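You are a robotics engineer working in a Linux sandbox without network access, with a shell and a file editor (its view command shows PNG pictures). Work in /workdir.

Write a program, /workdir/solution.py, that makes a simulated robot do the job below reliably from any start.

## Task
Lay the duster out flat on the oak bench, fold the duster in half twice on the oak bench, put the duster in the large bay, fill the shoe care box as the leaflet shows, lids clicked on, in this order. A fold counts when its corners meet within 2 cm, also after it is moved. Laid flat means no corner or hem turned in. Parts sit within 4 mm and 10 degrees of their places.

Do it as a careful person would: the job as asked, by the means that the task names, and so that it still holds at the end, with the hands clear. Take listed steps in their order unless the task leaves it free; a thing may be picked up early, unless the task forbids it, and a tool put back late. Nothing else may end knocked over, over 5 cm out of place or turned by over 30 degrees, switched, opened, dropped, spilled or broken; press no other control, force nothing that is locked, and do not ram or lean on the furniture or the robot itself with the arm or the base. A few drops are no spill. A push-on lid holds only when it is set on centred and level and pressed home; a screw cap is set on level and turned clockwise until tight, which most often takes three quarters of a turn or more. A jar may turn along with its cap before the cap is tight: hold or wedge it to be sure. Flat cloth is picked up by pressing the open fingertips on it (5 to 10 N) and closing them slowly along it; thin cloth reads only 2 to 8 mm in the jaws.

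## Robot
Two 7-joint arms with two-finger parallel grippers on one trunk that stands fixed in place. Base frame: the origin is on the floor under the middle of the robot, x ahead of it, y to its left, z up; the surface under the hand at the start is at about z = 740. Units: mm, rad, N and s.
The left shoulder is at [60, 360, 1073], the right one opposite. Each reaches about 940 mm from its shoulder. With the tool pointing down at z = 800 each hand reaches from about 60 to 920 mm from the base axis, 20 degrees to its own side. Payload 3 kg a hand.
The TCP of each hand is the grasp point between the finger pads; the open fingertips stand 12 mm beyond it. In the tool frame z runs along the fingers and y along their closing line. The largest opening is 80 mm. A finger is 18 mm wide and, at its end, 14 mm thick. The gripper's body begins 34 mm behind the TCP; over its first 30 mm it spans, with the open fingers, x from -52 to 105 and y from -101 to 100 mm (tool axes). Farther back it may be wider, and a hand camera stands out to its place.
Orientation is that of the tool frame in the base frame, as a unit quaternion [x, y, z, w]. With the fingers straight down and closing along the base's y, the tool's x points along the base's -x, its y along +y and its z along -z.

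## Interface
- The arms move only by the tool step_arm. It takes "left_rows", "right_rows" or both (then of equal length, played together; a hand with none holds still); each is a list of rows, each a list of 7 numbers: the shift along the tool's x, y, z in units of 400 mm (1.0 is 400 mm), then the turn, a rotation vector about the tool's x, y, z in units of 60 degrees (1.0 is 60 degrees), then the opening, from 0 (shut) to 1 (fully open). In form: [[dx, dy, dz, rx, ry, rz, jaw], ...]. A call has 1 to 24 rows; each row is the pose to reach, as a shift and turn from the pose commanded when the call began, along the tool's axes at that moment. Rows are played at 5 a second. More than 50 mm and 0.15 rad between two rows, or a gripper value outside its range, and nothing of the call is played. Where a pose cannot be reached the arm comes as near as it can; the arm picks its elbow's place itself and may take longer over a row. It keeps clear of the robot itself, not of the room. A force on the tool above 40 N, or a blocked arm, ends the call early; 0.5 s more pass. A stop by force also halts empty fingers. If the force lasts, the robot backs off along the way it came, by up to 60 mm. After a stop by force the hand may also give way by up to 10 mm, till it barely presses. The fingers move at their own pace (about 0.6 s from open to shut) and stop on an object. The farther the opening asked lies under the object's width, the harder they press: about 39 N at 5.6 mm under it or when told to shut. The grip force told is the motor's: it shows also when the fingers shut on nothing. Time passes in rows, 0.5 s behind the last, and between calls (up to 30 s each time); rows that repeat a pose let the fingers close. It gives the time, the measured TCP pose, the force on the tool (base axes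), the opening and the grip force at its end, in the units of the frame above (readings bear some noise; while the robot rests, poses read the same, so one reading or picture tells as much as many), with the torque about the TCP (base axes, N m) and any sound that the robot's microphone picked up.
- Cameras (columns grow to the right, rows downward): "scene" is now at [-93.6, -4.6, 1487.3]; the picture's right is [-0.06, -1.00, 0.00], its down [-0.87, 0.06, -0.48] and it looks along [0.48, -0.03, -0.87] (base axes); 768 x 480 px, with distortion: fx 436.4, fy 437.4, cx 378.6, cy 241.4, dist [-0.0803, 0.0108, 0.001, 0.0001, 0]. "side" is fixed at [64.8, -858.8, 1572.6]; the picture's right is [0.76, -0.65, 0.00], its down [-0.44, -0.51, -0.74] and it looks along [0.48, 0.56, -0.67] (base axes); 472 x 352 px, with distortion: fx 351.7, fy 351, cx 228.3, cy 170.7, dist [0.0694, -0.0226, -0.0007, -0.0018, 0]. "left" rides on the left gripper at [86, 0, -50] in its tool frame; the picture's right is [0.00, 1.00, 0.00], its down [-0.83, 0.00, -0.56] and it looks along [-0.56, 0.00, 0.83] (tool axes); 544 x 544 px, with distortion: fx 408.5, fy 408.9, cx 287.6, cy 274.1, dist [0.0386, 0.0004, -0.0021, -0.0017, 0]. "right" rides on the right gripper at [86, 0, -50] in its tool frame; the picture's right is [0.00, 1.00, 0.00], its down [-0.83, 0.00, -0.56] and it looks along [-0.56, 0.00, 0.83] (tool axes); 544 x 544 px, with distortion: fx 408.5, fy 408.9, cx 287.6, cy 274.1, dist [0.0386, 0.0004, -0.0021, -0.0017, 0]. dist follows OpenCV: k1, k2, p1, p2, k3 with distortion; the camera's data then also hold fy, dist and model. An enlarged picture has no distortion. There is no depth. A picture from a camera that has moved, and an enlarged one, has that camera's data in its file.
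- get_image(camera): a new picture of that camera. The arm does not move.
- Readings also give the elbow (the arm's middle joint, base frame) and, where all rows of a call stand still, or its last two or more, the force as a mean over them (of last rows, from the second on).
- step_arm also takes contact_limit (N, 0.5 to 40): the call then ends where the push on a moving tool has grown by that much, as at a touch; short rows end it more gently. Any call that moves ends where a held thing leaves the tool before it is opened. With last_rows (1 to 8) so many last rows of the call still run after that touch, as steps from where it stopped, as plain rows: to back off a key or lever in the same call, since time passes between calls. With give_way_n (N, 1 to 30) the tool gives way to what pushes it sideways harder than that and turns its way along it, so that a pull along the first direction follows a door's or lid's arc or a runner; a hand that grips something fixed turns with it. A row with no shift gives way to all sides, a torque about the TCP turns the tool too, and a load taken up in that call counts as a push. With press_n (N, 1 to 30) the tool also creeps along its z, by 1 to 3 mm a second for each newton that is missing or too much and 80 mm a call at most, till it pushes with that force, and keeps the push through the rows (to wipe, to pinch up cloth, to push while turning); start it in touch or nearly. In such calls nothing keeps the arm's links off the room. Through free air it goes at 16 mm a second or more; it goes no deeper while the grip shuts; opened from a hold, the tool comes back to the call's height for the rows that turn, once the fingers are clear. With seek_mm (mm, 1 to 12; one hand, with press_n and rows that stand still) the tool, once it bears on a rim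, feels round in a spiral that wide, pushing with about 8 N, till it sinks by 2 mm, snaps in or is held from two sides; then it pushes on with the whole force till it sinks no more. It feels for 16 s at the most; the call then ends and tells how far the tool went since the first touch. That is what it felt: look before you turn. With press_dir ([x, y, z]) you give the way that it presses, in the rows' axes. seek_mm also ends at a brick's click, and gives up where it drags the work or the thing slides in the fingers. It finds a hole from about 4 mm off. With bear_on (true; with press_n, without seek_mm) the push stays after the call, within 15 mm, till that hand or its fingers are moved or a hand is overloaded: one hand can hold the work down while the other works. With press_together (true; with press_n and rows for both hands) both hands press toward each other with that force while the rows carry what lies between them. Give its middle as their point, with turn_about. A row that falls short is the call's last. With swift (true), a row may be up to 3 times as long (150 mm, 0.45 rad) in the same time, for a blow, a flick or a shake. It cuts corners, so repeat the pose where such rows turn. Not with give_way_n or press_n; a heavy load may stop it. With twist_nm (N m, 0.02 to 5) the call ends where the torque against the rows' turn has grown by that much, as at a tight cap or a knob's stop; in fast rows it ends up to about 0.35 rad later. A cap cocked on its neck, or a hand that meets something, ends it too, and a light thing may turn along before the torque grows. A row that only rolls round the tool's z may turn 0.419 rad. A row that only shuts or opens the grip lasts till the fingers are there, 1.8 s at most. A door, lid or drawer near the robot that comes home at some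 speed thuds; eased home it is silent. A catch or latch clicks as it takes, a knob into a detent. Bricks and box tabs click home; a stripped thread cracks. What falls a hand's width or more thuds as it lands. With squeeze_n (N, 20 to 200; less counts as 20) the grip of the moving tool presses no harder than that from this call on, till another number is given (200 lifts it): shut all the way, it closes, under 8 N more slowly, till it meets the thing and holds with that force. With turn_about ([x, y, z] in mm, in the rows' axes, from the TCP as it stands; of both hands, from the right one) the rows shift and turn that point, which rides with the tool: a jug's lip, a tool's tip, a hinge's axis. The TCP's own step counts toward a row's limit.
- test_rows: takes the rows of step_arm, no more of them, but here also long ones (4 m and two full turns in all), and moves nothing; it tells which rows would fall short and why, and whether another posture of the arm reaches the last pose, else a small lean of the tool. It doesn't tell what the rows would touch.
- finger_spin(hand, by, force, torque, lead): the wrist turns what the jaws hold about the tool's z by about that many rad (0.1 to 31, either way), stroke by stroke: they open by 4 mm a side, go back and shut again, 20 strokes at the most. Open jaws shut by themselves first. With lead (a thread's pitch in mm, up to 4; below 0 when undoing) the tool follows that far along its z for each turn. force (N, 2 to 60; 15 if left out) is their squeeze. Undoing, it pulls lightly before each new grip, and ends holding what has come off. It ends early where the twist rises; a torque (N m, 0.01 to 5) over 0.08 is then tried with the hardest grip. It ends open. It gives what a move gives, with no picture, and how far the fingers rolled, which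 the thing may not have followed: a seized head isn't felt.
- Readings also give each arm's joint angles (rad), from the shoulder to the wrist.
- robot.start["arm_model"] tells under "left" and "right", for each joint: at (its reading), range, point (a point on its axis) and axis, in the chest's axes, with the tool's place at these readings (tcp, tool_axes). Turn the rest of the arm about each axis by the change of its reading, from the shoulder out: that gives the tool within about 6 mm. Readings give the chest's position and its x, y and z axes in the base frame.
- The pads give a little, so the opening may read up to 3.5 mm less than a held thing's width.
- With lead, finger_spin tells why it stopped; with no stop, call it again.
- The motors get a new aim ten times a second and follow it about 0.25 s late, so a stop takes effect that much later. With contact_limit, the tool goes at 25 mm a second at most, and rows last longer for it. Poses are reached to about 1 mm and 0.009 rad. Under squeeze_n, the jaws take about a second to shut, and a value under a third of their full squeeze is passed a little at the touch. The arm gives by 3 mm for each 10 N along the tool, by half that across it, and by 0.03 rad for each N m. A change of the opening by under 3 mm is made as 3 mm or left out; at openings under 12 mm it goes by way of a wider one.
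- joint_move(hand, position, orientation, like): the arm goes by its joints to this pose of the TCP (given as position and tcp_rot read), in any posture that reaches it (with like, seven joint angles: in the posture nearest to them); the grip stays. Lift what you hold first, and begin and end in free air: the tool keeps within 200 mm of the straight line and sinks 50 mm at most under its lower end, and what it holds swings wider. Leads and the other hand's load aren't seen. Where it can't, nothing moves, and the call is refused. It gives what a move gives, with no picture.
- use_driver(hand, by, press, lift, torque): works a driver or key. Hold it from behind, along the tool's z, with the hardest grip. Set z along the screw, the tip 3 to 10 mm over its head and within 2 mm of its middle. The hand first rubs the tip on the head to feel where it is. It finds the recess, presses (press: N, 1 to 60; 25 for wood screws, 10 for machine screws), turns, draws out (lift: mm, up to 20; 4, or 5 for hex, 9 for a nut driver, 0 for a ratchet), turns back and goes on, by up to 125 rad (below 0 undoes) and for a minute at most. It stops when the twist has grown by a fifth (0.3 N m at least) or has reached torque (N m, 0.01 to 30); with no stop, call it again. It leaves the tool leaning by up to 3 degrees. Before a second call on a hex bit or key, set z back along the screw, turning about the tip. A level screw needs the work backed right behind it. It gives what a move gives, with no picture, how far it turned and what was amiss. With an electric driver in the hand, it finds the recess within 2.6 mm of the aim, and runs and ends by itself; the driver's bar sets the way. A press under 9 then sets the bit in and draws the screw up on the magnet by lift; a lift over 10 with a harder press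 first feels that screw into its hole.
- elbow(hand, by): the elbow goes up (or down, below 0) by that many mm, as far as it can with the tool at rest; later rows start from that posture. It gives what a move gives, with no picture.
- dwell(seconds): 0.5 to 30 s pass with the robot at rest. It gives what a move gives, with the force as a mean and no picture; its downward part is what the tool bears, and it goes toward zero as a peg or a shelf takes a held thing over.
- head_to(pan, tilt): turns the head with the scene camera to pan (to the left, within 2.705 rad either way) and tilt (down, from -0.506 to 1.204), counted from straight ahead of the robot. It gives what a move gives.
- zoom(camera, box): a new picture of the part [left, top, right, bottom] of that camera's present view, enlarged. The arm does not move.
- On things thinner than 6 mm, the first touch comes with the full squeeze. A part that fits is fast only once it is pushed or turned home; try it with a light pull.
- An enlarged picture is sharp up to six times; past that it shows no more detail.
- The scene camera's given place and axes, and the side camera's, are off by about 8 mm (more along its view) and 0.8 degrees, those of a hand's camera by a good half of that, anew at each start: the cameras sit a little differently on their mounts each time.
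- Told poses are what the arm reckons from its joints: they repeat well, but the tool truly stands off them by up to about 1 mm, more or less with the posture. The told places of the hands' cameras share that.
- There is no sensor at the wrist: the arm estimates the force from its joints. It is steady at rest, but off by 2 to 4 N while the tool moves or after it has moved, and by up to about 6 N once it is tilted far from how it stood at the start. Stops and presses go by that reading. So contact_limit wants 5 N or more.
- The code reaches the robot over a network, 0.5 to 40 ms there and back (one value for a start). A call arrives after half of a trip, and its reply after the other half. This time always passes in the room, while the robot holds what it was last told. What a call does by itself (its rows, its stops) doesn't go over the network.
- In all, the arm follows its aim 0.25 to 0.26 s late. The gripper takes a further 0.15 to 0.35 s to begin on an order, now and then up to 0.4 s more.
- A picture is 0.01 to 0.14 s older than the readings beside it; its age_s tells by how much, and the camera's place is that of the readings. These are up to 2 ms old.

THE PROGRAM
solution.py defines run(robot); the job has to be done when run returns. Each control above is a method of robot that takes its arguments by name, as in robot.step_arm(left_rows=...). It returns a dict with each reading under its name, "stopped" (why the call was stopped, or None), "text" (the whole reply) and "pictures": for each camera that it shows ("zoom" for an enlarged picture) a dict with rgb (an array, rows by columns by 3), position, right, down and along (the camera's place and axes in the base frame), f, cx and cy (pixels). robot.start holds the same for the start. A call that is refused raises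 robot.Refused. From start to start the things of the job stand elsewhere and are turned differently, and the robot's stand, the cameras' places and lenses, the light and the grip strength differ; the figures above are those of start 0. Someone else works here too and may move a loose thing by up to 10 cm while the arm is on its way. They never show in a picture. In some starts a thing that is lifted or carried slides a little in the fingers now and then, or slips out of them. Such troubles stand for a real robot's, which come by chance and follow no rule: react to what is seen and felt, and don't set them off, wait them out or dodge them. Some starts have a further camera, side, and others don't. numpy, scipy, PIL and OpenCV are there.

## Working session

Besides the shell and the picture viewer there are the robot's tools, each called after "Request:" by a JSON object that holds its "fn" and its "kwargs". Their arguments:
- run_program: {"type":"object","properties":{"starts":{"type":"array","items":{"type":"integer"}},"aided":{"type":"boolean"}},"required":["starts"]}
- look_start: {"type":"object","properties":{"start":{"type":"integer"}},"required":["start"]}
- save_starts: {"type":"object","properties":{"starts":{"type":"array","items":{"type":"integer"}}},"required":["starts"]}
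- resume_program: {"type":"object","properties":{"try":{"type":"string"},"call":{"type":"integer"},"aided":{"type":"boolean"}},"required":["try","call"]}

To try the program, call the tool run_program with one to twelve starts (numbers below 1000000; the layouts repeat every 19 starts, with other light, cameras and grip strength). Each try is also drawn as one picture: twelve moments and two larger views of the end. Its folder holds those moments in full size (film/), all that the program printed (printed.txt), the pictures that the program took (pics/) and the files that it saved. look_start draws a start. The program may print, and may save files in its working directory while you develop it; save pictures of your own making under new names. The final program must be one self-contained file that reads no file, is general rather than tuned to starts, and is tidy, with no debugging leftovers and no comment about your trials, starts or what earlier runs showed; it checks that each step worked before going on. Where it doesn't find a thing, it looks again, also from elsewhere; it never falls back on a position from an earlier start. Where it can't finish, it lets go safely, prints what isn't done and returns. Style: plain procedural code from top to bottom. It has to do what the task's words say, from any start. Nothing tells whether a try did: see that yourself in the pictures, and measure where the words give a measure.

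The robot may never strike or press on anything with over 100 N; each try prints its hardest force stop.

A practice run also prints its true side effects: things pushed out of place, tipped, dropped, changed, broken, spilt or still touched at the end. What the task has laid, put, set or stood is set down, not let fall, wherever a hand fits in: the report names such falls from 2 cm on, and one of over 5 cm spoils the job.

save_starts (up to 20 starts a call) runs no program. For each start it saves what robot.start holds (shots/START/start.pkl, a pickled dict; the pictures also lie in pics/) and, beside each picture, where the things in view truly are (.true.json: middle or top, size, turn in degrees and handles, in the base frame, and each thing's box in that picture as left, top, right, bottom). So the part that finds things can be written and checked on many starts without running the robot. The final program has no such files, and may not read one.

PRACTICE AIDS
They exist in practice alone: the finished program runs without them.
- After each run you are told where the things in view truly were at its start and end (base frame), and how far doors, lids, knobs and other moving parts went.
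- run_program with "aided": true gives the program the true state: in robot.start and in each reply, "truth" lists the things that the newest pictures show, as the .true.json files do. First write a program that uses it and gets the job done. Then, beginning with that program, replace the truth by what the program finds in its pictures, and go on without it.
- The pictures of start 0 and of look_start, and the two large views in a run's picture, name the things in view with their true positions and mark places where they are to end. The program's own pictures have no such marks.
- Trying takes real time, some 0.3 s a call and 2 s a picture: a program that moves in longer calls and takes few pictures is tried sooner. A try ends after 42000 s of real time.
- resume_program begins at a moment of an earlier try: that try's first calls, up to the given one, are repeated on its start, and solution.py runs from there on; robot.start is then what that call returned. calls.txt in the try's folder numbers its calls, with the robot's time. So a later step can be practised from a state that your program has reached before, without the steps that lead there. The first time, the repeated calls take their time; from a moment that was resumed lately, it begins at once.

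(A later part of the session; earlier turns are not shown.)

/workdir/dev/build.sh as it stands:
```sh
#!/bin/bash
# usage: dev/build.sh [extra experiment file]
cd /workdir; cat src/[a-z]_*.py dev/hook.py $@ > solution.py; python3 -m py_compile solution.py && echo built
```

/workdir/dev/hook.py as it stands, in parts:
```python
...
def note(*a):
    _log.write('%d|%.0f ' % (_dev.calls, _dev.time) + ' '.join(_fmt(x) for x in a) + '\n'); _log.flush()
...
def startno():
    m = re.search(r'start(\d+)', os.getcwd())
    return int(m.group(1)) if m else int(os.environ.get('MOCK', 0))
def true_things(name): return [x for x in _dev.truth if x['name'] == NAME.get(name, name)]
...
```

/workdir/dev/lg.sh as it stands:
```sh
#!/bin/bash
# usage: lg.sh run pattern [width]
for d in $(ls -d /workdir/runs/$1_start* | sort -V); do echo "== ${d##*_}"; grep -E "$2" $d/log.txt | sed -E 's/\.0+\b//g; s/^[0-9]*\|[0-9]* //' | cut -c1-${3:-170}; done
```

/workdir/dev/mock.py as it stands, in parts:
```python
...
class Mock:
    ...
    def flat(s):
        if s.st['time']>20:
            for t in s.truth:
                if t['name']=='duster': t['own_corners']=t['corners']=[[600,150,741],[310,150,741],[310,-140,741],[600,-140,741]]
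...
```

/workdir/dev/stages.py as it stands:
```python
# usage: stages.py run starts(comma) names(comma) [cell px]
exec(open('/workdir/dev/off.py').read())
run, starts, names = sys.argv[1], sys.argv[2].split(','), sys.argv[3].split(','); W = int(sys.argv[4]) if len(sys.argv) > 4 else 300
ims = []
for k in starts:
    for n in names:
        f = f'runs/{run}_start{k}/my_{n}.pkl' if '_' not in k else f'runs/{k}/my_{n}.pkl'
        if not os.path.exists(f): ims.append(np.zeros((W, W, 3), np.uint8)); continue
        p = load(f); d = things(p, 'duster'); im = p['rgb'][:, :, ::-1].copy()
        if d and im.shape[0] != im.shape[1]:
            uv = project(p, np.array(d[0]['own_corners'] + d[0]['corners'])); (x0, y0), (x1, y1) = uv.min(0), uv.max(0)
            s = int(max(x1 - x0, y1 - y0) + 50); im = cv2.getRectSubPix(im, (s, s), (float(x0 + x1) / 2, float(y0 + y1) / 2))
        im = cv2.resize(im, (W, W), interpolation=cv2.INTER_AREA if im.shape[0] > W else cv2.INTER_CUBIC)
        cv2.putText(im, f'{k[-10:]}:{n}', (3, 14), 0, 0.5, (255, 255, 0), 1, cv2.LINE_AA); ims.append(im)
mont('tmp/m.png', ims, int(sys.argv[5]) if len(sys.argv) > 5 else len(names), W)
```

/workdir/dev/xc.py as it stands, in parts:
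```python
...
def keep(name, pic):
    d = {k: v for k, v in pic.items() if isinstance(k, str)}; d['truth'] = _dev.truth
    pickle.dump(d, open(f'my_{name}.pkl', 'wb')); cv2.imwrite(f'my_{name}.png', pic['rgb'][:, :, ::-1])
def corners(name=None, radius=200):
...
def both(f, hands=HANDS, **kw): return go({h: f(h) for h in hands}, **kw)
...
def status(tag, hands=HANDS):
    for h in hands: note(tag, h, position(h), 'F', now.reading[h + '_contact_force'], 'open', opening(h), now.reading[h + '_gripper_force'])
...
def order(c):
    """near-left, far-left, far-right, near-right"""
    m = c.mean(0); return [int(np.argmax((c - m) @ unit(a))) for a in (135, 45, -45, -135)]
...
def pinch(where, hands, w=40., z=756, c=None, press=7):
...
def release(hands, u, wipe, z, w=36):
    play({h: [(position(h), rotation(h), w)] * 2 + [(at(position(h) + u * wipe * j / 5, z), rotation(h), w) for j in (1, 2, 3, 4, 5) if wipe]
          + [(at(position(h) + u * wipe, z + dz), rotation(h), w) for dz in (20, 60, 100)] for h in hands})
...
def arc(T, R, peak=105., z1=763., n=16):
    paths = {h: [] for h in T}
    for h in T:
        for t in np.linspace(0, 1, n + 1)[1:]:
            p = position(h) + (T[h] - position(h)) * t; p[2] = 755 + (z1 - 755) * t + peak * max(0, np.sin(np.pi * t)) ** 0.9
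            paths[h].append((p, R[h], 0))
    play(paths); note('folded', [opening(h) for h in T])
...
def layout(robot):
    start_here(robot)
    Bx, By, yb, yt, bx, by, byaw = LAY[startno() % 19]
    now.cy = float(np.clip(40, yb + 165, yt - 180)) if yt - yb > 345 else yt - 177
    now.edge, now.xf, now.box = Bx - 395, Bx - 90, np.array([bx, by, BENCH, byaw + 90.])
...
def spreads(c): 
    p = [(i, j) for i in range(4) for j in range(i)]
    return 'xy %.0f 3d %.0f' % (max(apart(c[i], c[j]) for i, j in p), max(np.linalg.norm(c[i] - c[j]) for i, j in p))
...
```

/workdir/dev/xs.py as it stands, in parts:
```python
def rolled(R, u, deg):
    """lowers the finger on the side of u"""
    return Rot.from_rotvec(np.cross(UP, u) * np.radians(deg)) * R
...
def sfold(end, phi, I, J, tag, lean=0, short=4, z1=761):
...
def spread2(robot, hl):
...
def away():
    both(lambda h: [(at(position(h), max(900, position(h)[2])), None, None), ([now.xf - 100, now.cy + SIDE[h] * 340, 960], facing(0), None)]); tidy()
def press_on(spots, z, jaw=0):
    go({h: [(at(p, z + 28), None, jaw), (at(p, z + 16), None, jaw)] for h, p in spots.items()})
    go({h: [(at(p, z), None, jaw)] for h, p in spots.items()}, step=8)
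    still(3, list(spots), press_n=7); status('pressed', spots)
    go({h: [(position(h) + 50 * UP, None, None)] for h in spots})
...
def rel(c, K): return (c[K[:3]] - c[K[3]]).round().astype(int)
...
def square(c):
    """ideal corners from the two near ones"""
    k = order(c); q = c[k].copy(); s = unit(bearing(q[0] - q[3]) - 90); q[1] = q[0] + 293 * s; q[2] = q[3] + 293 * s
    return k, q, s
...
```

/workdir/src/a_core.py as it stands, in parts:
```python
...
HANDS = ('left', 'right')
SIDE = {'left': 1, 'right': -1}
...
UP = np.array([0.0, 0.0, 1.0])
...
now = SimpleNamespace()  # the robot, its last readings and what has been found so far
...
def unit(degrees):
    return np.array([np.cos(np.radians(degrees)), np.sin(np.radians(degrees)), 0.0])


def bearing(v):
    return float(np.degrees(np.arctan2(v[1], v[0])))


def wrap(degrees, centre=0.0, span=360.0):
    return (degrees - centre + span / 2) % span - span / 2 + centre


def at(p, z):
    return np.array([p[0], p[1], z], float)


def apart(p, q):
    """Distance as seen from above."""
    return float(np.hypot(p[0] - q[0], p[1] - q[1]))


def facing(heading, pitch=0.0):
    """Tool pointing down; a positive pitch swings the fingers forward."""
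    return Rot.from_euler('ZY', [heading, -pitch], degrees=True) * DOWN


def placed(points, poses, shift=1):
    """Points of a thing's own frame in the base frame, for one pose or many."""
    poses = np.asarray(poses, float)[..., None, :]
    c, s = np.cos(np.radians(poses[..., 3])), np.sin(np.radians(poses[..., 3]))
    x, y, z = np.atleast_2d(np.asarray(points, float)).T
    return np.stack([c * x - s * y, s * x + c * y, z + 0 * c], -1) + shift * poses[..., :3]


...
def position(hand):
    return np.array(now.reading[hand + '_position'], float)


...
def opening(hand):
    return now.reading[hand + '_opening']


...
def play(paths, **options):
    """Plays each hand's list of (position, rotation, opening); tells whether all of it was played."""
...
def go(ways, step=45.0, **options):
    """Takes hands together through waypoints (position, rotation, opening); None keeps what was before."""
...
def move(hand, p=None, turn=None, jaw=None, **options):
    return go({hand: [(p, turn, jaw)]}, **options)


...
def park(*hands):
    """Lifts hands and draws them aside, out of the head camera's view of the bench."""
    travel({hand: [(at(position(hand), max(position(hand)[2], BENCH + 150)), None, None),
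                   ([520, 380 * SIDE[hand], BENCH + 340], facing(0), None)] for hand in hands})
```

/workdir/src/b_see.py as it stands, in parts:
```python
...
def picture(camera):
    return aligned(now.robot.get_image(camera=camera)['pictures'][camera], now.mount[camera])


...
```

View /workdir/tmp/m.png

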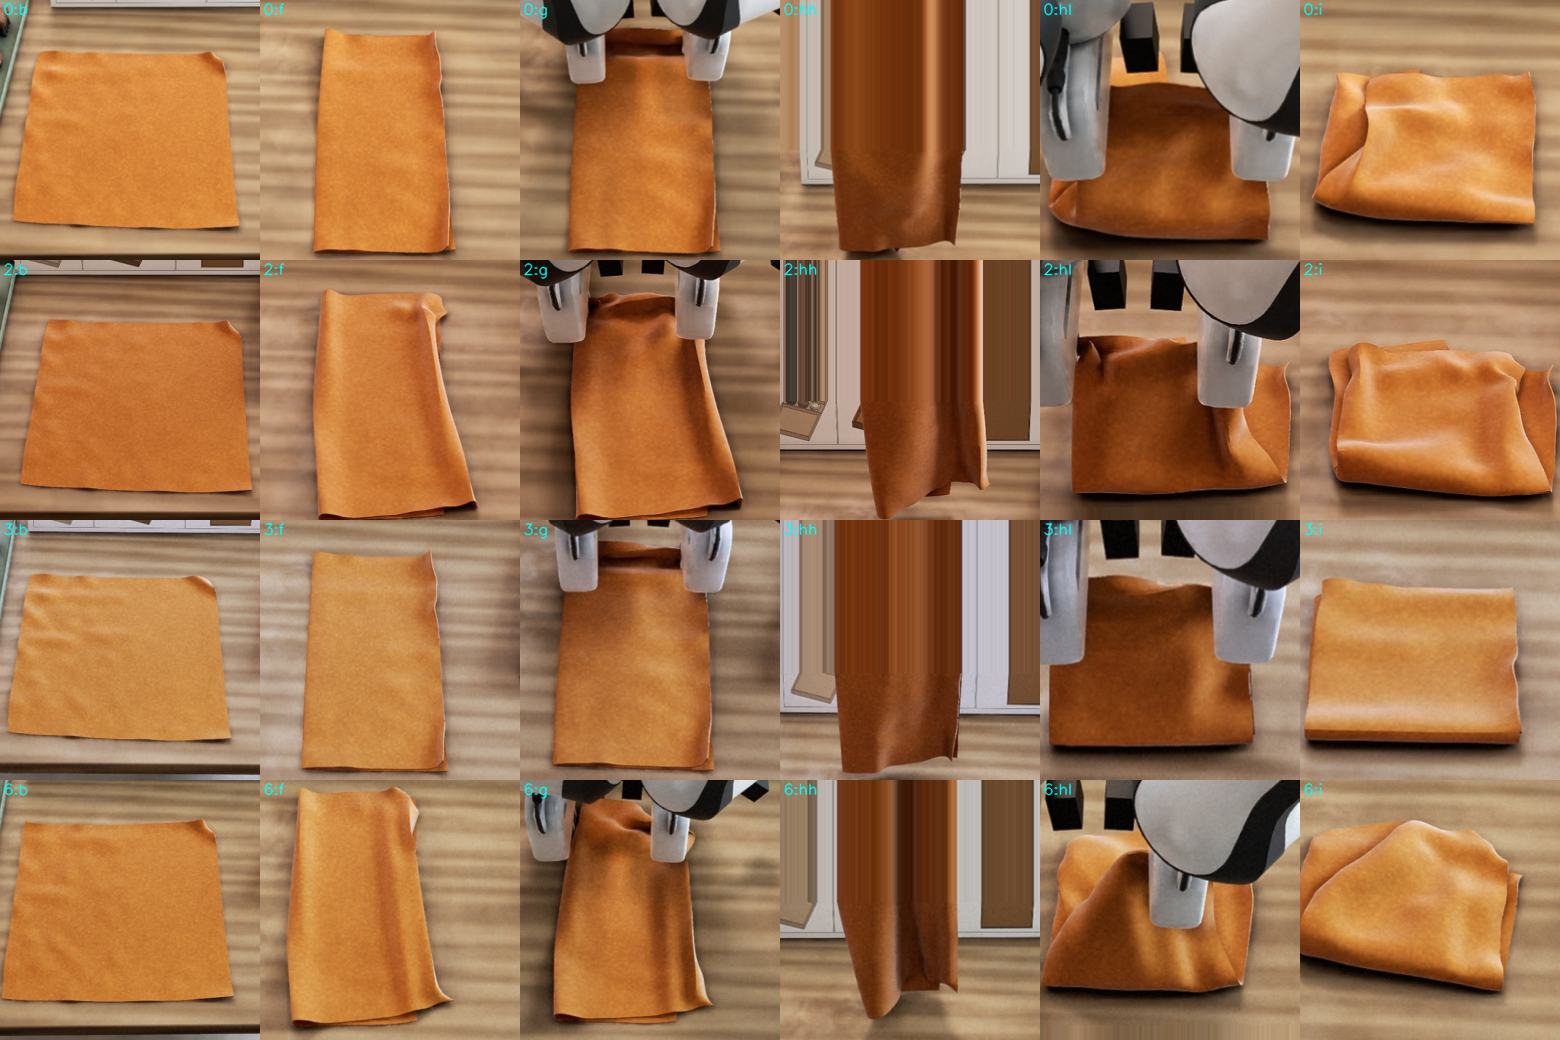

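```bash
cd /workdir; python3 dev/stages.py 033 3,9,13 h2,i,j,k,l,m1 260 6; dev/lg.sh 033 "creep|shut|hang|HELD" 150 | grep -v "^$" | head -70
```

```text
== start0
creep left [544.6,11,754.8] F [1.4,0.70,-0.30] open 3.1 38.4
creep right [547.3,-102.6,756.5] F [1.2,-1.1,3.5] open 9.2 39.5
hang True [3.1,2.3]
creep right [443.2,26,756.5] F [0.70,0,2.8] open 3.2 39.4
shut right [443.2,26,756.5] F [0.70,0,2.8] open 3.2 39.4
HELD [[-21,-81,6],[-114,33,4],[-32,-77,0]]
END A xy 150 3d 150 [[-18,-83,7],[-113,33,4],[-32,-77,0]] change [[-8,13,0],[2,12,2],[8,14,0]]
== start2
creep left [659.3,107.5,753] F [1.2,1.4,2.2] open 1.8 37.6
creep right [659.8,-6.3,756.7] F [-0.30,0.20,2.9] open 7.8 8.3
hang True [1.8,7.7]
creep right [514.2,13.4,755.4] F [-3.5,1.6,7.7] open 8.6 24.4
shut right [514.2,13.4,755.4] F [-3.7,1.9,8.4] open 8.6 24.4
HELD [[-29,-58,0],[-19,-53,-2],[-23,-95,9]]
END A xy 97 3d 98 [[-30,-58,0],[-20,-53,-2],[-24,-94,9]] change [[3,-7,-4],[3,-2,-2],[17,-6,-5]]
== start3
creep left [652.7,-16,754.2] F [0.80,0,7.1] open 3.4 9.8
creep right [651.5,-128.7,755] F [0.50,0.50,7.1] open 5.8 22
hang True [3.4,5.5]
creep right [528.3,-9,756.2] F [-0.80,-2.4,3.7] open 10.7 29.5
shut right [528.3,-9,756.2] F [-0.80,-2.4,3.7] open 10.7 29.5
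HELD [[-33,-27,5],[-1,1,3],[-4,0,0]]
END A xy 43 3d 44 [[-33,-28,4],[-1,0,2],[-4,0,-1]] change [[-33,-21,-2],[-4,-1,2],[9,4,-1]]
== start6
creep left [571,109.1,753.3] F [6,1.6,7.4] open 0 26.4
creep right [566.7,-5.3,754.5] F [0.10,-1.7,8.8] open 5 8.8
hang True [0,4.1]
creep right [425.7,-3.7,755.2] F [-1,-0.90,5.8] open 9.6 32.9
shut right [425.7,-3.7,755.2] F [-1,-0.90,5.8] open 9.6 32.9
HELD [[-28,-63,0],[-47,-27,2],[-57,-93,2]]
END A xy 109 3d 109 [[-28,-63,0],[-47,-27,2],[-57,-93,2]] change [[9,-7,-6],[-5,1,1],[3,4,2]]
== start9
creep left [574.6,34.5,753.9] F [-1.4,1.6,8.5] open 3.8 9.5
creep right [579.4,-78.5,755.3] F [-0.10,-0.10,5.9] open 4 13.6
hang True [3.8,4]
creep right [465.1,44.3,756.7] F [-3.4,-0.30,7.6] open 8.5 39.3
shut right [465.1,44.3,756.7] F [-3.4,-0.30,7.6] open 8.5 39.3
HELD [[-13,-30,4],[19,-5,0],[-13,-9,0]]
END A xy 41 3d 41 [[-13,-29,4],[18,-4,0],[-14,-8,0]] change [[-25,-12,-1],[15,-10,0],[3,3,0]]
== start12
creep left [580.4,-56.2,753.4] F [6.5,-0.60,6.8] open 0 31.8
creep right [558.4,-169.2,754.3] F [0.50,0.90,6.5] open 2 41.2
hang True [0,2]
creep right [411.6,-171.2,756.4] F [-1.7,-1.5,6.9] open 4.9 10.3
shut right [411.6,-171.2,756.4] F [-1.7,-1.5,6.9] open 4.9 9.4
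HELD [[-37,160,25],[-90,-6,13],[58,69,-8]]
END A xy 172 3d 172 [[-37,160,25],[-83,-6,12],[58,69,-8]] change [[-2,115,17],[-39,43,7],[26,48,-11]]
== start13
creep left [578.8,-29.5,754.1] F [-1.5,-1.7,6.9] open 3.4 43
creep right [579.5,-145.3,755.1] F [-2.4,-1.5,6.7] open 6.8 18.2
hang True [3.1,6.5]
creep right [468.2,-11.4,755.5] F [-3.8,-0.50,3.3] open 3.1 42.7
shut right [468.2,-11.4,755.5] F [-3.8,-0.50,3.3] open 3.1 42.7
HELD [[-4,5,8],[13,6,-2],[-2,-2,-2]]
END A xy 17 3d 19 [[-3,5,9],[13,7,-2],[-3,-1,-2]] change [[10,-1,-17],[1,-2,-2],[24,-9,-2]]
== start15
creep left [717.9,127.9,754.1] F [0.70,-1.2,0.70] open 3.1 7.7
creep right [722.2,14.5,755.3] F [-0.50,-1.2,3.7] open 4.8 7.6
hang True [3.1,4.8]
creep right [546,53.3,755.3] F [-0.90,-1.5,6.9] open 4.2 32.3
shut right [546,53.3,755.3] F [-0.90,-1.5,6.9] open 4.2 32.3
HELD [[-18,-54,6],[-24,-57,-2],[-53,-95,21]]
END A xy 108 3d 110 [[-16,-55,2],[-22,-57,-2],[-53,-95,22]] change [[-6,3,1],[-16,-5,-2],[0,7,20]]
```

View /workdir/tmp/m.png

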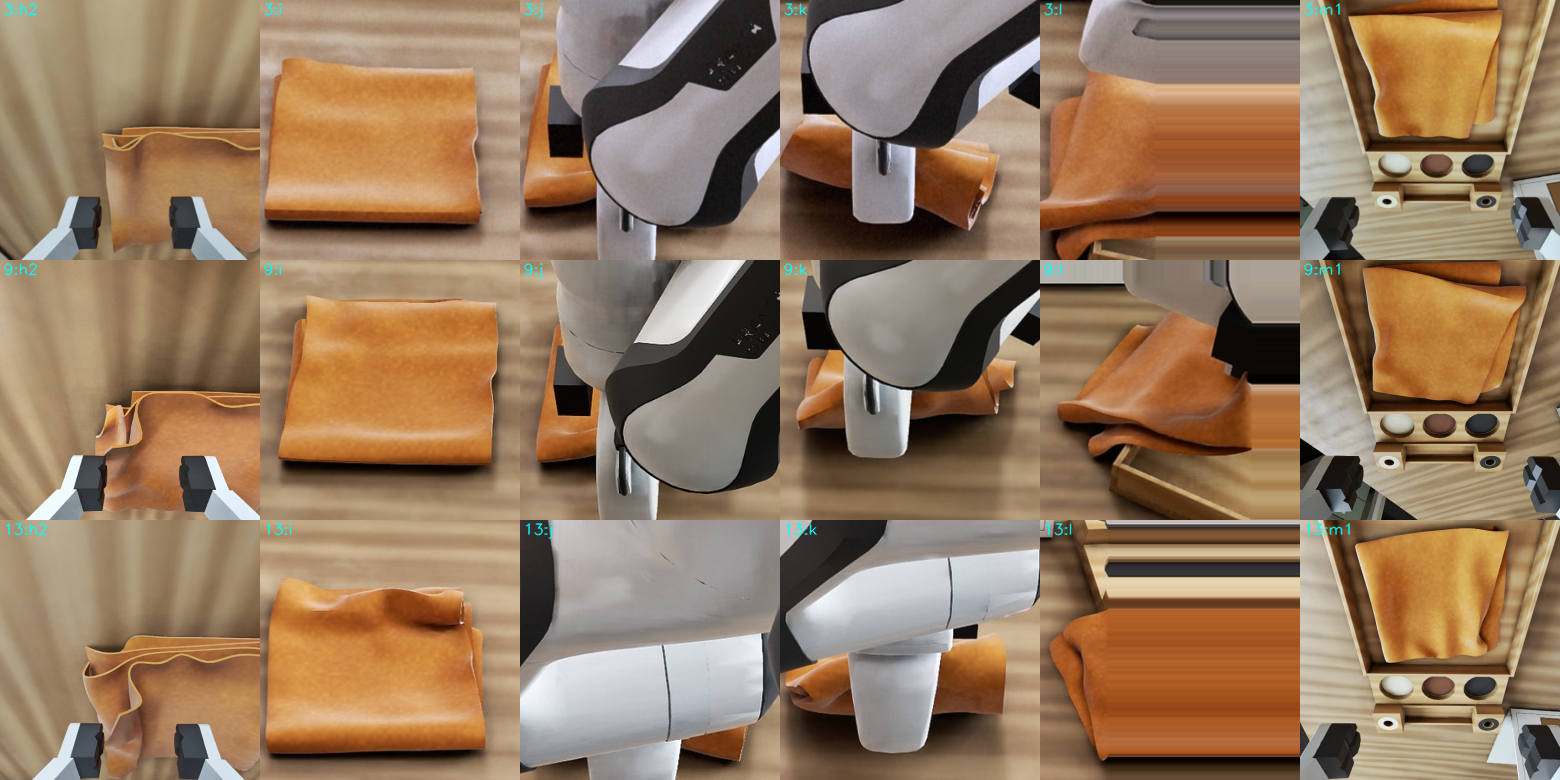

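```bash
cd /workdir
cat dev/x8.py | head -40; grep -h "END [A-D]* xy\|VARIANT" runs/02[7-9]*/log.txt runs/03[0-2]*/log.txt | cut -c1-200; cat src/a_core.py
```

```text
def variant():
    f = '/workdir/dev/queue.json'; q = json.load(open(f)); json.dump(q[1:], open(f, 'w')); return q[0]
def finish(hands):
    for _ in range(3):
        if all(now.reading[h + '_gripper_force'] > 25 for h in hands): break
        still(2, hands, jaw=0, squeeze_n=60)
    status('shut', hands)
def carry2(c, K, side, how, lift, w=46, inset=14, roll=3, off=0, zend=769):
    q = np.array(true_things('duster')[0]['corners']); k = order(q); q = q[k]; hand = 'right'; bay = placed(BAY, now.box)[0]; mid = q.mean(0)
    a = bearing(q[0] - q[3]) - 90
    out = a + {'A': 180, 'B': 90, 'C': 0, 'D': -90, 'AB': 135, 'CD': -45}[side]; u = unit(out); t = unit(out + 90); diag = len(side) == 2
    reach = max((p - mid) @ u for p in (c if side in ('C', 'D', 'CD') else q))
    m = mid + reach * u + (((c.mean(0) if side == 'CD' else q[0]) - mid) @ t if diag else off) * t
    goal = now.box[3] - (135 if diag else 90); v = unit(goal); turn = wrap(goal - out)
    h0 = min((out + 90 + 180 * j for j in range(-3, 3)), key=lambda x: max(abs(x - 40), abs(x + turn - 40))); R = facing(h0); R2 = facing(h0 + turn)
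    move(hand, at(m, 880), R); p = m - inset * u
    if how == 'creep': creep_pinch({hand: (p, rolled(R, u, roll))}, u, w, 763)
    else:
        go({hand: [(at(p, 815), rolled(R, u, roll), w), (at(p, 763), None, w)]})
        play({hand: [(position(hand), rotation(hand), w)] * 3 + [(position(hand), rotation(hand), 0)]}, press_n=7, squeeze_n=60)
    finish([hand]); c1 = corners('j', 160); note('DRAG', (c1 - c)[K].round().astype(int)); keep('j1', picture(hand))
    end = bay + ((position(hand) - mid) @ u + 10) * v + ((position(hand) - mid) @ t) * unit(goal + 90); L = 2 * reach; hi = 740 + lift
    go({hand: [(at(position(hand) - 0.2 * min(lift, 200) * u, hi), R, None)]}, step=25); corners('k', 160)
    go({hand: [(at(end - (L + 50) * v, hi), R2, None), (at(end - L * v, hi), None, None)] + [(at(end - f * L * v, zend + g * (hi - zend)), None, None) for f, g in ((.67, .85),)]}, step=25)
    corners('l', 180)
    go({hand: [(at(end - f * L * v, zend + g * (hi - zend)), None, None) for f, g in ((.37, .6), (.13, .27), (0, 0))]}, step=25)
    now.focus = bay; c2 = corners(); note('HELD', rel(placed(c2, [0, 0, 0, out - goal]), K))
    release([hand], v, 0, zend, 30)
    go({hand: [(at(bay, 930), facing(now.box[3]), 80)]}); keep('m1', picture(hand)); park(hand); c2 = corners('m', 160)
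    note('END', side, spreads(c2), rel(placed(c2, [0, 0, 0, out - goal]), K), 'change', rel(placed(c2, [0, 0, 0, out - goal]), K) - rel(c, K))
def main(robot):
    os.environ['MOCK'] = '6'; layout(robot); V = variant(); note('VARIANT', V)
    c = corners('i', 160); K = [0, 3, 1, 2]; note('BEFORE', rel(c, K))
    carry2(c, K, **V)
0|0 VARIANT {'side': 'A', 'how': 'creep', 'lift': 85}
18|131 END A xy 15 3d 15 [[8,-2,4],[15,2,-1],[1,1,-1]] change [[-5,5,2],[0,2,-1],[10,3,-1]]
0|0 VARIANT {'side': 'D', 'how': 'creep', 'lift': 85, 'off': 20, 'w': 50, 'inset': 14, 'roll': 4}
21|133 END D xy 227 3d 229 [[10,-40,4],[-2,-32,0],[-99,160,29]] change [[-3,-33,2],[-17,-32,0],[-90,162,29]]
0|0 VARIANT {'side': 'CD', 'how': 'creep', 'lift': 85, 'w': 56, 'inset': 18, 'roll': 4}
21|140 END CD xy 235 3d 236 [[235,-7,20],[232,11,8],[1,-5,1]] change [[222,0,18],[217,11,8],[10,-3,1]]
0|0 VARIANT {'side': 'A', 'how': 'sym', 'lift': 175, 'w': 40, 'inset': 11, 'off': 20}
18|129 END A xy 56 3d 56 [[32,-5,1],[14,10,0],[-20,16,0]] change [[19,2,-1],[-1,10,0],[-11,18,0]]
0|0 VARIANT {'side': 'D', 'how': 'creep', 'lift': 175, 'off': 20, 'w': 50, 'inset': 14, 'roll': 4}
18|132 END D xy 154 3d 156 [[15,-20,1],[1,-16,0],[36,132,21]] change [[2,-13,-1],[-14,-16,0],[45,134,21]]
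0|0 VARIANT {'side': 'AB', 'how': 'creep', 'lift': 85, 'w': 60, 'inset': 24}
18|133 END AB xy 14 3d 14 [[3,-13,3],[2,-14,0],[-6,-5,0]] change [[-10,-6,1],[-13,-14,0],[3,-3,0]]
"""Folds the duster, lays it in the shoe care box and fills the box as its leaflet shows.

Lengths are in mm in the robot's base frame, angles in degrees. A thing's pose is (x, y, z, yaw).
A hand's heading is the way it faces: its camera is behind, and its fingers close across that way.
"""
from types import SimpleNamespace

import cv2
import numpy as np
from scipy import ndimage
from scipy.optimize import least_squares
from scipy.spatial.transform import Rotation as Rot

BENCH = 740.0
HANDS = ('left', 'right')
SIDE = {'left': 1, 'right': -1}
SHOULDER = {'left': np.array([60.0, 360.0, 1073.0]), 'right': np.array([60.0, -360.0, 1073.0])}
DOWN = Rot.from_quat([0, 1, 0, 0])
UP = np.array([0.0, 0.0, 1.0])
COLOURS = ('black', 'brown', 'cream')

now = SimpleNamespace()  # the robot, its last readings and what has been found so far


class Stuck(Exception):
    """A step that could not be done."""


# ---------------------------------------------------------------- geometry

def unit(degrees):
    return np.array([np.cos(np.radians(degrees)), np.sin(np.radians(degrees)), 0.0])


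def bearing(v):
    return float(np.degrees(np.arctan2(v[1], v[0])))


def wrap(degrees, centre=0.0, span=360.0):
    return (degrees - centre + span / 2) % span - span / 2 + centre


def at(p, z):
    return np.array([p[0], p[1], z], float)


def apart(p, q):
    """Distance as seen from above."""
    return float(np.hypot(p[0] - q[0], p[1] - q[1]))


def facing(heading, pitch=0.0):
    """Tool pointing down; a positive pitch swings the fingers forward."""
    return Rot.from_euler('ZY', [heading, -pitch], degrees=True) * DOWN


def placed(points, poses, shift=1):
    """Points of a thing's own frame in the base frame, for one pose or many."""
    poses = np.asarray(poses, float)[..., None, :]
    c, s = np.cos(np.radians(poses[..., 3])), np.sin(np.radians(poses[..., 3]))
    x, y, z = np.atleast_2d(np.asarray(points, float)).T
    return np.stack([c * x - s * y, s * x + c * y, z + 0 * c], -1) + shift * poses[..., :3]


def grid(pose, reach, steps):
    axes = [c + np.arange(-round(r / s), round(r / s) + 1) * s for c, r, s in zip(pose, reach, steps)]
    return np.stack(np.meshgrid(*axes, indexing='ij'), -1)


# ---------------------------------------------------------------- moving

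def position(hand):
    return np.array(now.reading[hand + '_position'], float)


def rotation(hand):
    return Rot.from_quat(now.reading[hand + '_tcp_rot'])


def opening(hand):
    return now.reading[hand + '_opening']


def split(hand, turn):
    """A tool's rotation as its lean and its heading, the heading counted within the wrist's range."""
    turn = turn * DOWN.inv()
    x, y, z, w = turn.as_quat()
    heading = np.radians(wrap(np.degrees(2 * np.arctan2(z, w)), -50 * SIDE[hand]))
    return np.r_[(turn * Rot.from_rotvec(-heading * UP)).as_rotvec()[:2], heading]


def joined(v):
    return Rot.from_rotvec([v[0], v[1], 0]) * Rot.from_rotvec(v[2] * UP) * DOWN


def play(paths, **options):
    """Plays each hand's list of (position, rotation, opening); tells whether all of it was played."""
    for i in range(0, len(next(iter(paths.values()))), 24):
        rows = {}
        for hand, path in paths.items():
            back = rotation(hand).inv()
            rows[hand + '_rows'] = [
                [*(back.apply(p - position(hand)) / 400).tolist(),
                 *((back * turn).as_rotvec() / np.radians(60)).tolist(), float(np.clip(jaw / 80, 0, 1))]
                for p, turn, jaw in path[i:i + 24]]
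        now.reading = now.robot.step_arm(**rows, **options)
        whole = not now.reading['stopped'] and 'out of reach' not in now.reading['text']
        for hand, path in paths.items():
            p, turn, jaw = path[i:i + 24][-1]
            now.aim[hand] = (p, turn, jaw) if whole else (position(hand), rotation(hand), jaw)
        if not whole:
            return False
    return True


def go(ways, step=45.0, **options):
    """Takes hands together through waypoints (position, rotation, opening); None keeps what was before."""
    paths = {hand: [] for hand in ways}
    last = {hand: now.aim[hand] for hand in ways}
    begin = {hand: (position(hand), split(hand, rotation(hand))) for hand in ways}
    for stage in zip(*ways.values()):
        last = {hand: tuple(old if new is None else new for old, new in zip(last[hand], point))
                for hand, point in zip(ways, stage)}
        end = {hand: (np.array(last[hand][0], float), split(hand, last[hand][1])) for hand in ways}
        rows = max(int(max(np.linalg.norm(end[hand][0] - begin[hand][0]) / step,
                           np.linalg.norm(end[hand][1] - begin[hand][1]) / 0.14)) + 1 for hand in ways)
        for hand in ways:
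            for t in np.arange(1, rows + 1) / rows:
                p, v = (a + (b - a) * t for a, b in zip(begin[hand], end[hand]))
                paths[hand].append((p, joined(v), last[hand][2]))
        begin = end
    return play(paths, **options)


def move(hand, p=None, turn=None, jaw=None, **options):
    return go({hand: [(p, turn, jaw)]}, **options)


def travel(ways, step=45.0):
    """A move that has to arrive; an arm that falls short tries again in another posture."""
    if go(ways, step):
        return
    if now.reading['stopped']:
        raise Stuck('a move was stopped: ' + str(now.reading['stopped']))
    for hand, way in ways.items():
        p, turn, jaw = (next((point[i] for point in way[::-1] if point[i] is not None), None) for i in range(3))
        if not move(hand, p, turn, jaw):
            raise Stuck('the %s hand does not get where it should' % hand)


def settle(hand, p=None, turn=None):
    """Brings a hand exactly onto a pose that it is near."""
    for _ in range(3):
        p, turn = (old if new is None else new for old, new in zip(now.aim[hand], (p, turn)))
        if np.linalg.norm(position(hand) - p) < 0.25 and (rotation(hand).inv() * turn).magnitude() < 0.003:
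            return
        move(hand, p, turn)


def set_jaws(hand, jaw):
    p, turn = position(hand), rotation(hand)
    return play({hand: [(p, turn, jaw)] * 2}, squeeze_n=60)


def leaned(hand, p, turn):
    """The rotation, tipped as far as the arm needs it very near its shoulder or very far from it."""
    way = at(np.subtract(p, SHOULDER[hand]), 0)
    r = np.linalg.norm(way)
    tip = np.arcsin(np.clip((380 - r) / 210, 0, 0.57)) - np.arcsin(np.clip((r - 770) / 210, 0, 0.5))
    return Rot.from_rotvec(np.cross(UP, way / r) * tip) * turn


def park(*hands):
    """Lifts hands and draws them aside, out of the head camera's view of the bench."""
    travel({hand: [(at(position(hand), max(position(hand)[2], BENCH + 150)), None, None),
                   ([520, 380 * SIDE[hand], BENCH + 340], facing(0), None)] for hand in hands})
```

```bash
cd /workdir; cat > dev/xt.py <<'E'
def creep(t, u, w, z, press=7, step=5., ratio=0.5, last=12):
    go({h: [(at(p, 815), R, w), (at(p, z), R, w)] for h, (p, R) in t.items()})
    q = {h: position(h) for h in t}; jaws = list(np.linspace(w, last, min(9, int(round((w - last) / step))) + 1)); lead = 3
    for attempt in range(4):
        paths = {}
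        for h, (p, R) in t.items():
            z0 = position(h)[2]; path = [(position(h), R, jaws[0])] * lead
            for j in jaws[1:]: path += [(path[-1][0], R, j), (at(q[h] - u * (w - j) * ratio, z0), R, j)]
            paths[h] = path + [(path[-1][0], R, 0)] * 2
        if play(paths, press_n=press, squeeze_n=60): break
        done = max(0, (int(re.search(r'row (\d+)', now.reading['text']).group(1)) - lead + 1) // 2) if re.search(r'row (\d+)', now.reading['text']) else 0
        jaws = jaws[min(done, len(jaws) - 1):]; lead = 1
    status('creep', t)
def first2(c, sg, short=24, dx=2, stretch=3, ideal=True):
    """sg = 1 lifts the left hem, -1 the right one"""
    k, q, s = square(c); u = sg * unit(bearing(s) - 90); far, near = ('right', 'left') if now.cy < 0 else ('left', 'right'); S = {far: 1, near: -1}
    note('square', (c[k] - q).round().astype(int)[1:3])
    i0, i1, j0, j1 = (0, 1, 3, 2) if sg > 0 else (3, 2, 0, 1)
    R = {h: facing(bearing(s)) for h in HANDS}; I = {far: i1, near: i0}; Q = q if ideal else c[k]
    where = lambda c, h, e: (Q[I[h]] + (11 + e) * u - 14 * S[h] * s, R[h])
    both(lambda h: [(at(where(c, h, 0)[0], 880), R[h], 40)]); pinch(where, HANDS, c=c); c = corners('d', 230)
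    half = apart(position('left'), position('right')) / 2 + stretch; s = flat(c[k[j1]] - c[k[j0]]); u = sg * unit(bearing(s) - 90)
    m = c[k[j0]] + (146.5 + dx) * s; T = {h: m - short * u + half * S[h] * s for h in HANDS}
    arc(T, {h: facing(bearing(s)) for h in HANDS}, z1=761); release(HANDS, u, 50, 759)
    return [k[i1], k[j1], k[i0], k[j0]]
def second2(c, K, D, d=12, w=44, ratio=0.5, short=15, lean=5):
    held, free = K[:2], K[2:]
    u = flat(c[K[1]] - c[K[3]]); s = -SIDE[D] * unit(bearing(u) + 90); R = {h: facing(bearing(u) - 90 * SIDE[h], lean) for h in HANDS}
    t = {h: (c[held].mean(0) - (w / 2 - 10) * u + (d if h == D else d + 116 - (lean - 5) * 2) * s, rolled(R[h], u, 2)) for h in HANDS}
    both(lambda h: [(at(t[h][0], 880), R[h], w)])
    for h in HANDS: keep('f' + h[0], picture(h))
    creep(t, u, w, 758, ratio=ratio); c1 = corners('g', 200); note('DRAG', (c1 - c)[K].round().astype(int))
    sfold(at([now.xf - 25, now.cy], 0), 90, {D: held}, {D: free}, 'h', z1=764, short=short, lean=lean)
    c = corners(); note('ERR2', spreads(c), rel(c, K), 'tcp', position(D) - c[K[3]]); keep('h2', picture(D)); q = {h: position(h) for h in HANDS}
    press_on({h: q[h] + 7 * unit(0) for h in HANDS}, 760); c = corners(); note('ERR2', spreads(c), rel(c, K)); keep('h3', picture(D))
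def packet(c):
    """middle, bearing of the side of the second spine, for a packet that lies square to the robot"""
    q = np.array(true_things('duster')[0]['corners']); k = order(q); q = q[k]
    return q.mean(0), bearing(q[0] - q[3]) + 90
def slide(mid, goal, turn, hand='right', press=6, z=765):
    h0 = 25 - turn / 2
    go({hand: [(at(mid, 850), facing(h0), 80), (at(mid, z), None, 80)]}); p = position(hand)
    n = int(max(abs(turn) / 6, apart(mid, goal) / 18)) + 1; n = min(n, 20)
    play({hand: [(p, facing(h0), 80)] * 3 + [(p + at(goal - mid, 0) * t, facing(h0 + turn * min(1, t / 0.85)), 80) for t in np.arange(1, n + 1) / n]}, press_n=press)
    status('slid', [hand]); move(hand, position(hand) + 70 * UP)
def carry3(c, K, sg, kind, lift, w=46, inset=14, roll=3, zend=769):
    """sg: side on which the first spine lies"""
    hand = 'right'; mid, a = packet(c); yaw = now.box[3]; B = lambda x, y: placed([x, y, 0], now.box)[0]; r0 = rel(placed(c, [0, 0, 0, 180 - a]), K)
    if kind == 'A': goal, a2, off, reach = B(-62, 205), yaw - 90, 0, 74
    else: a2 = yaw - 70 + 45 * sg * (1 if kind == 'centre' else -1); off = -45 * sg * (1 if kind == 'centre' else -1); goal = B(-120, 130) - 105 * unit(yaw - 70); reach = 103
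    turn = wrap(a2 - a, 90); slide(mid, goal, turn); park(hand); now.focus = goal; c1 = corners('s', 160)
    q = np.array(true_things('duster')[0]['corners']); mid = q.mean(0); a3 = wrap(bearing(q[1] - q[0]), a2, 90)
    note('SLID', at(mid - goal, 0), a3 - a2, 'change', rel(placed(c1, [0, 0, 0, 180 - a3]), K) - r0)
    out = a3 + off; u = unit(out); reach = max((p - mid) @ u for p in q) - (3 if off else 0); R = facing(wrap(out + 90, 20, 180))
    move(hand, at(mid + reach * u, 880), R); creep({hand: (mid + (reach - inset) * u, rolled(R, u, roll))}, u, w, 763)
    c2 = corners('j', 160); note('DRAG', (c2 - c1)[K].round().astype(int)); hi = 740 + lift; p = position(hand); r = (p - mid) @ u + 10
    if kind == 'A':
        end = B(-62, -r); v = unit(yaw - 90); h = lambda o: facing(wrap(o + 90, 20, 180))
        go({hand: [(at(p + 10 * v, 790), h(yaw - 90), None), (at(B(-62, 105), hi), None, None), (at(B(-62, 50), hi), None, None)]}, step=22); corners('l', 180)
        go({hand: [(at(B(-62, 5), 0.6 * hi + 0.4 * zend), None, None), (at(end - 20 * v, 0.27 * hi + 0.73 * zend), None, None), (at(end, zend), None, None)]}, step=22)
    else:
        v = unit(yaw - 45); end = B(-62, 0) + r * v; h = lambda o: facing(wrap(o + 90, 20, 180))
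        go({hand: [(at(p + 10 * u, 790), R, None), (at(B(-108, 98), hi), None, None), (at(B(-85, 35), hi), h(yaw - 62), None)]}, step=22); corners('l', 180)
        go({hand: [(at(B(-58, -12), 0.7 * hi + 0.3 * zend), h(yaw - 50), None), (at(end - 30 * unit(yaw - 35), 0.3 * hi + 0.7 * zend), h(yaw - 42), None), (at(end, zend), None, None)]}, step=22)
    bay = B(-62, 0); now.focus = bay; note('held', opening(hand)); release([hand], v, 0, zend, 30)
    go({hand: [(at(bay, 930), facing(yaw), 80)]}); keep('m1', picture(hand)); park(hand); c2 = corners('m', 160)
    a4 = yaw - 90 if kind == 'A' else yaw - 45 - off; r1 = rel(placed(c2, [0, 0, 0, 180 - a4]), K)
    note('END', kind, lift, spreads(c2), r1, 'change', r1 - r0, 'at', placed(np.array(true_things('duster')[0]['corners']) - bay, [0, 0, 0, -yaw])[:, :2].astype(int))
E
cat > dev/x10.py <<'E'
STARTS = [0, 2, 3, 6, 9, 12, 13, 15]
def main(robot):
    V = STARTS.index(startno()); kind = ('A', 'centre')[V % 2]; ratio = (0.5, 0.6)[V // 2 % 2]; d = (12, 22)[V // 4]
    note('VARIANT', kind, ratio, d)
    c = spread2(robot, 68); away()
    K = first2(c, -1); away(); c = corners('f', 200); note('ERR1', c[K[0]] - c[K[1]], c[K[2]] - c[K[3]])
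    second2(c, K, 'left', d=d, ratio=ratio, lean=5 if d == 12 else 8)
    away(); c = corners('i', 160)
    if kind == 'A': carry3(c, K, -1, kind, 80)
    else: carry3(c, K, -1, kind, 65, w=56, inset=21)
E
sed -i 's/now.cy = float(np.clip(40, yb + 165, yt - 180))/now.cy = float(np.clip(globals().get("CY", 40), yb + 165, yt - 180))/' dev/xc.py; echo "CY = -60" >> dev/xt.py
dev/build.sh dev/xc.py dev/xs.py dev/xt.py dev/x10.py; for k in 0 2; do python3 dev/mock.py $k; grep -i "error\|Traceback\|END\|VARIANT" /tmp/mockrun/log.txt | cut -c1-200; done
```

```text
built
0 ok 105.2
0|0 VARIANT A 0.50 12
70|105 END A 80 xy 410 3d 410 [[-258,-319,0],[30,-288,0],[-288,-30,0]] change [[-548,-29,0],[-260,-288,0],[-288,260,0]] at [[52,564],[-235,533],[-205,245],[83,275]]
70|105 END real 0.27
2 ok 106.2
0|0 VARIANT centre 0.50 12
70|106 END centre 65 xy 410 3d 410 [[-247,-328,0],[40,-287,0],[-287,-40,0]] change [[-537,-38,0],[-250,-287,0],[-287,250,0]] at [[-74,402],[-361,362],[-321,75],[-34,115]]
70|106 END real 0.27
```

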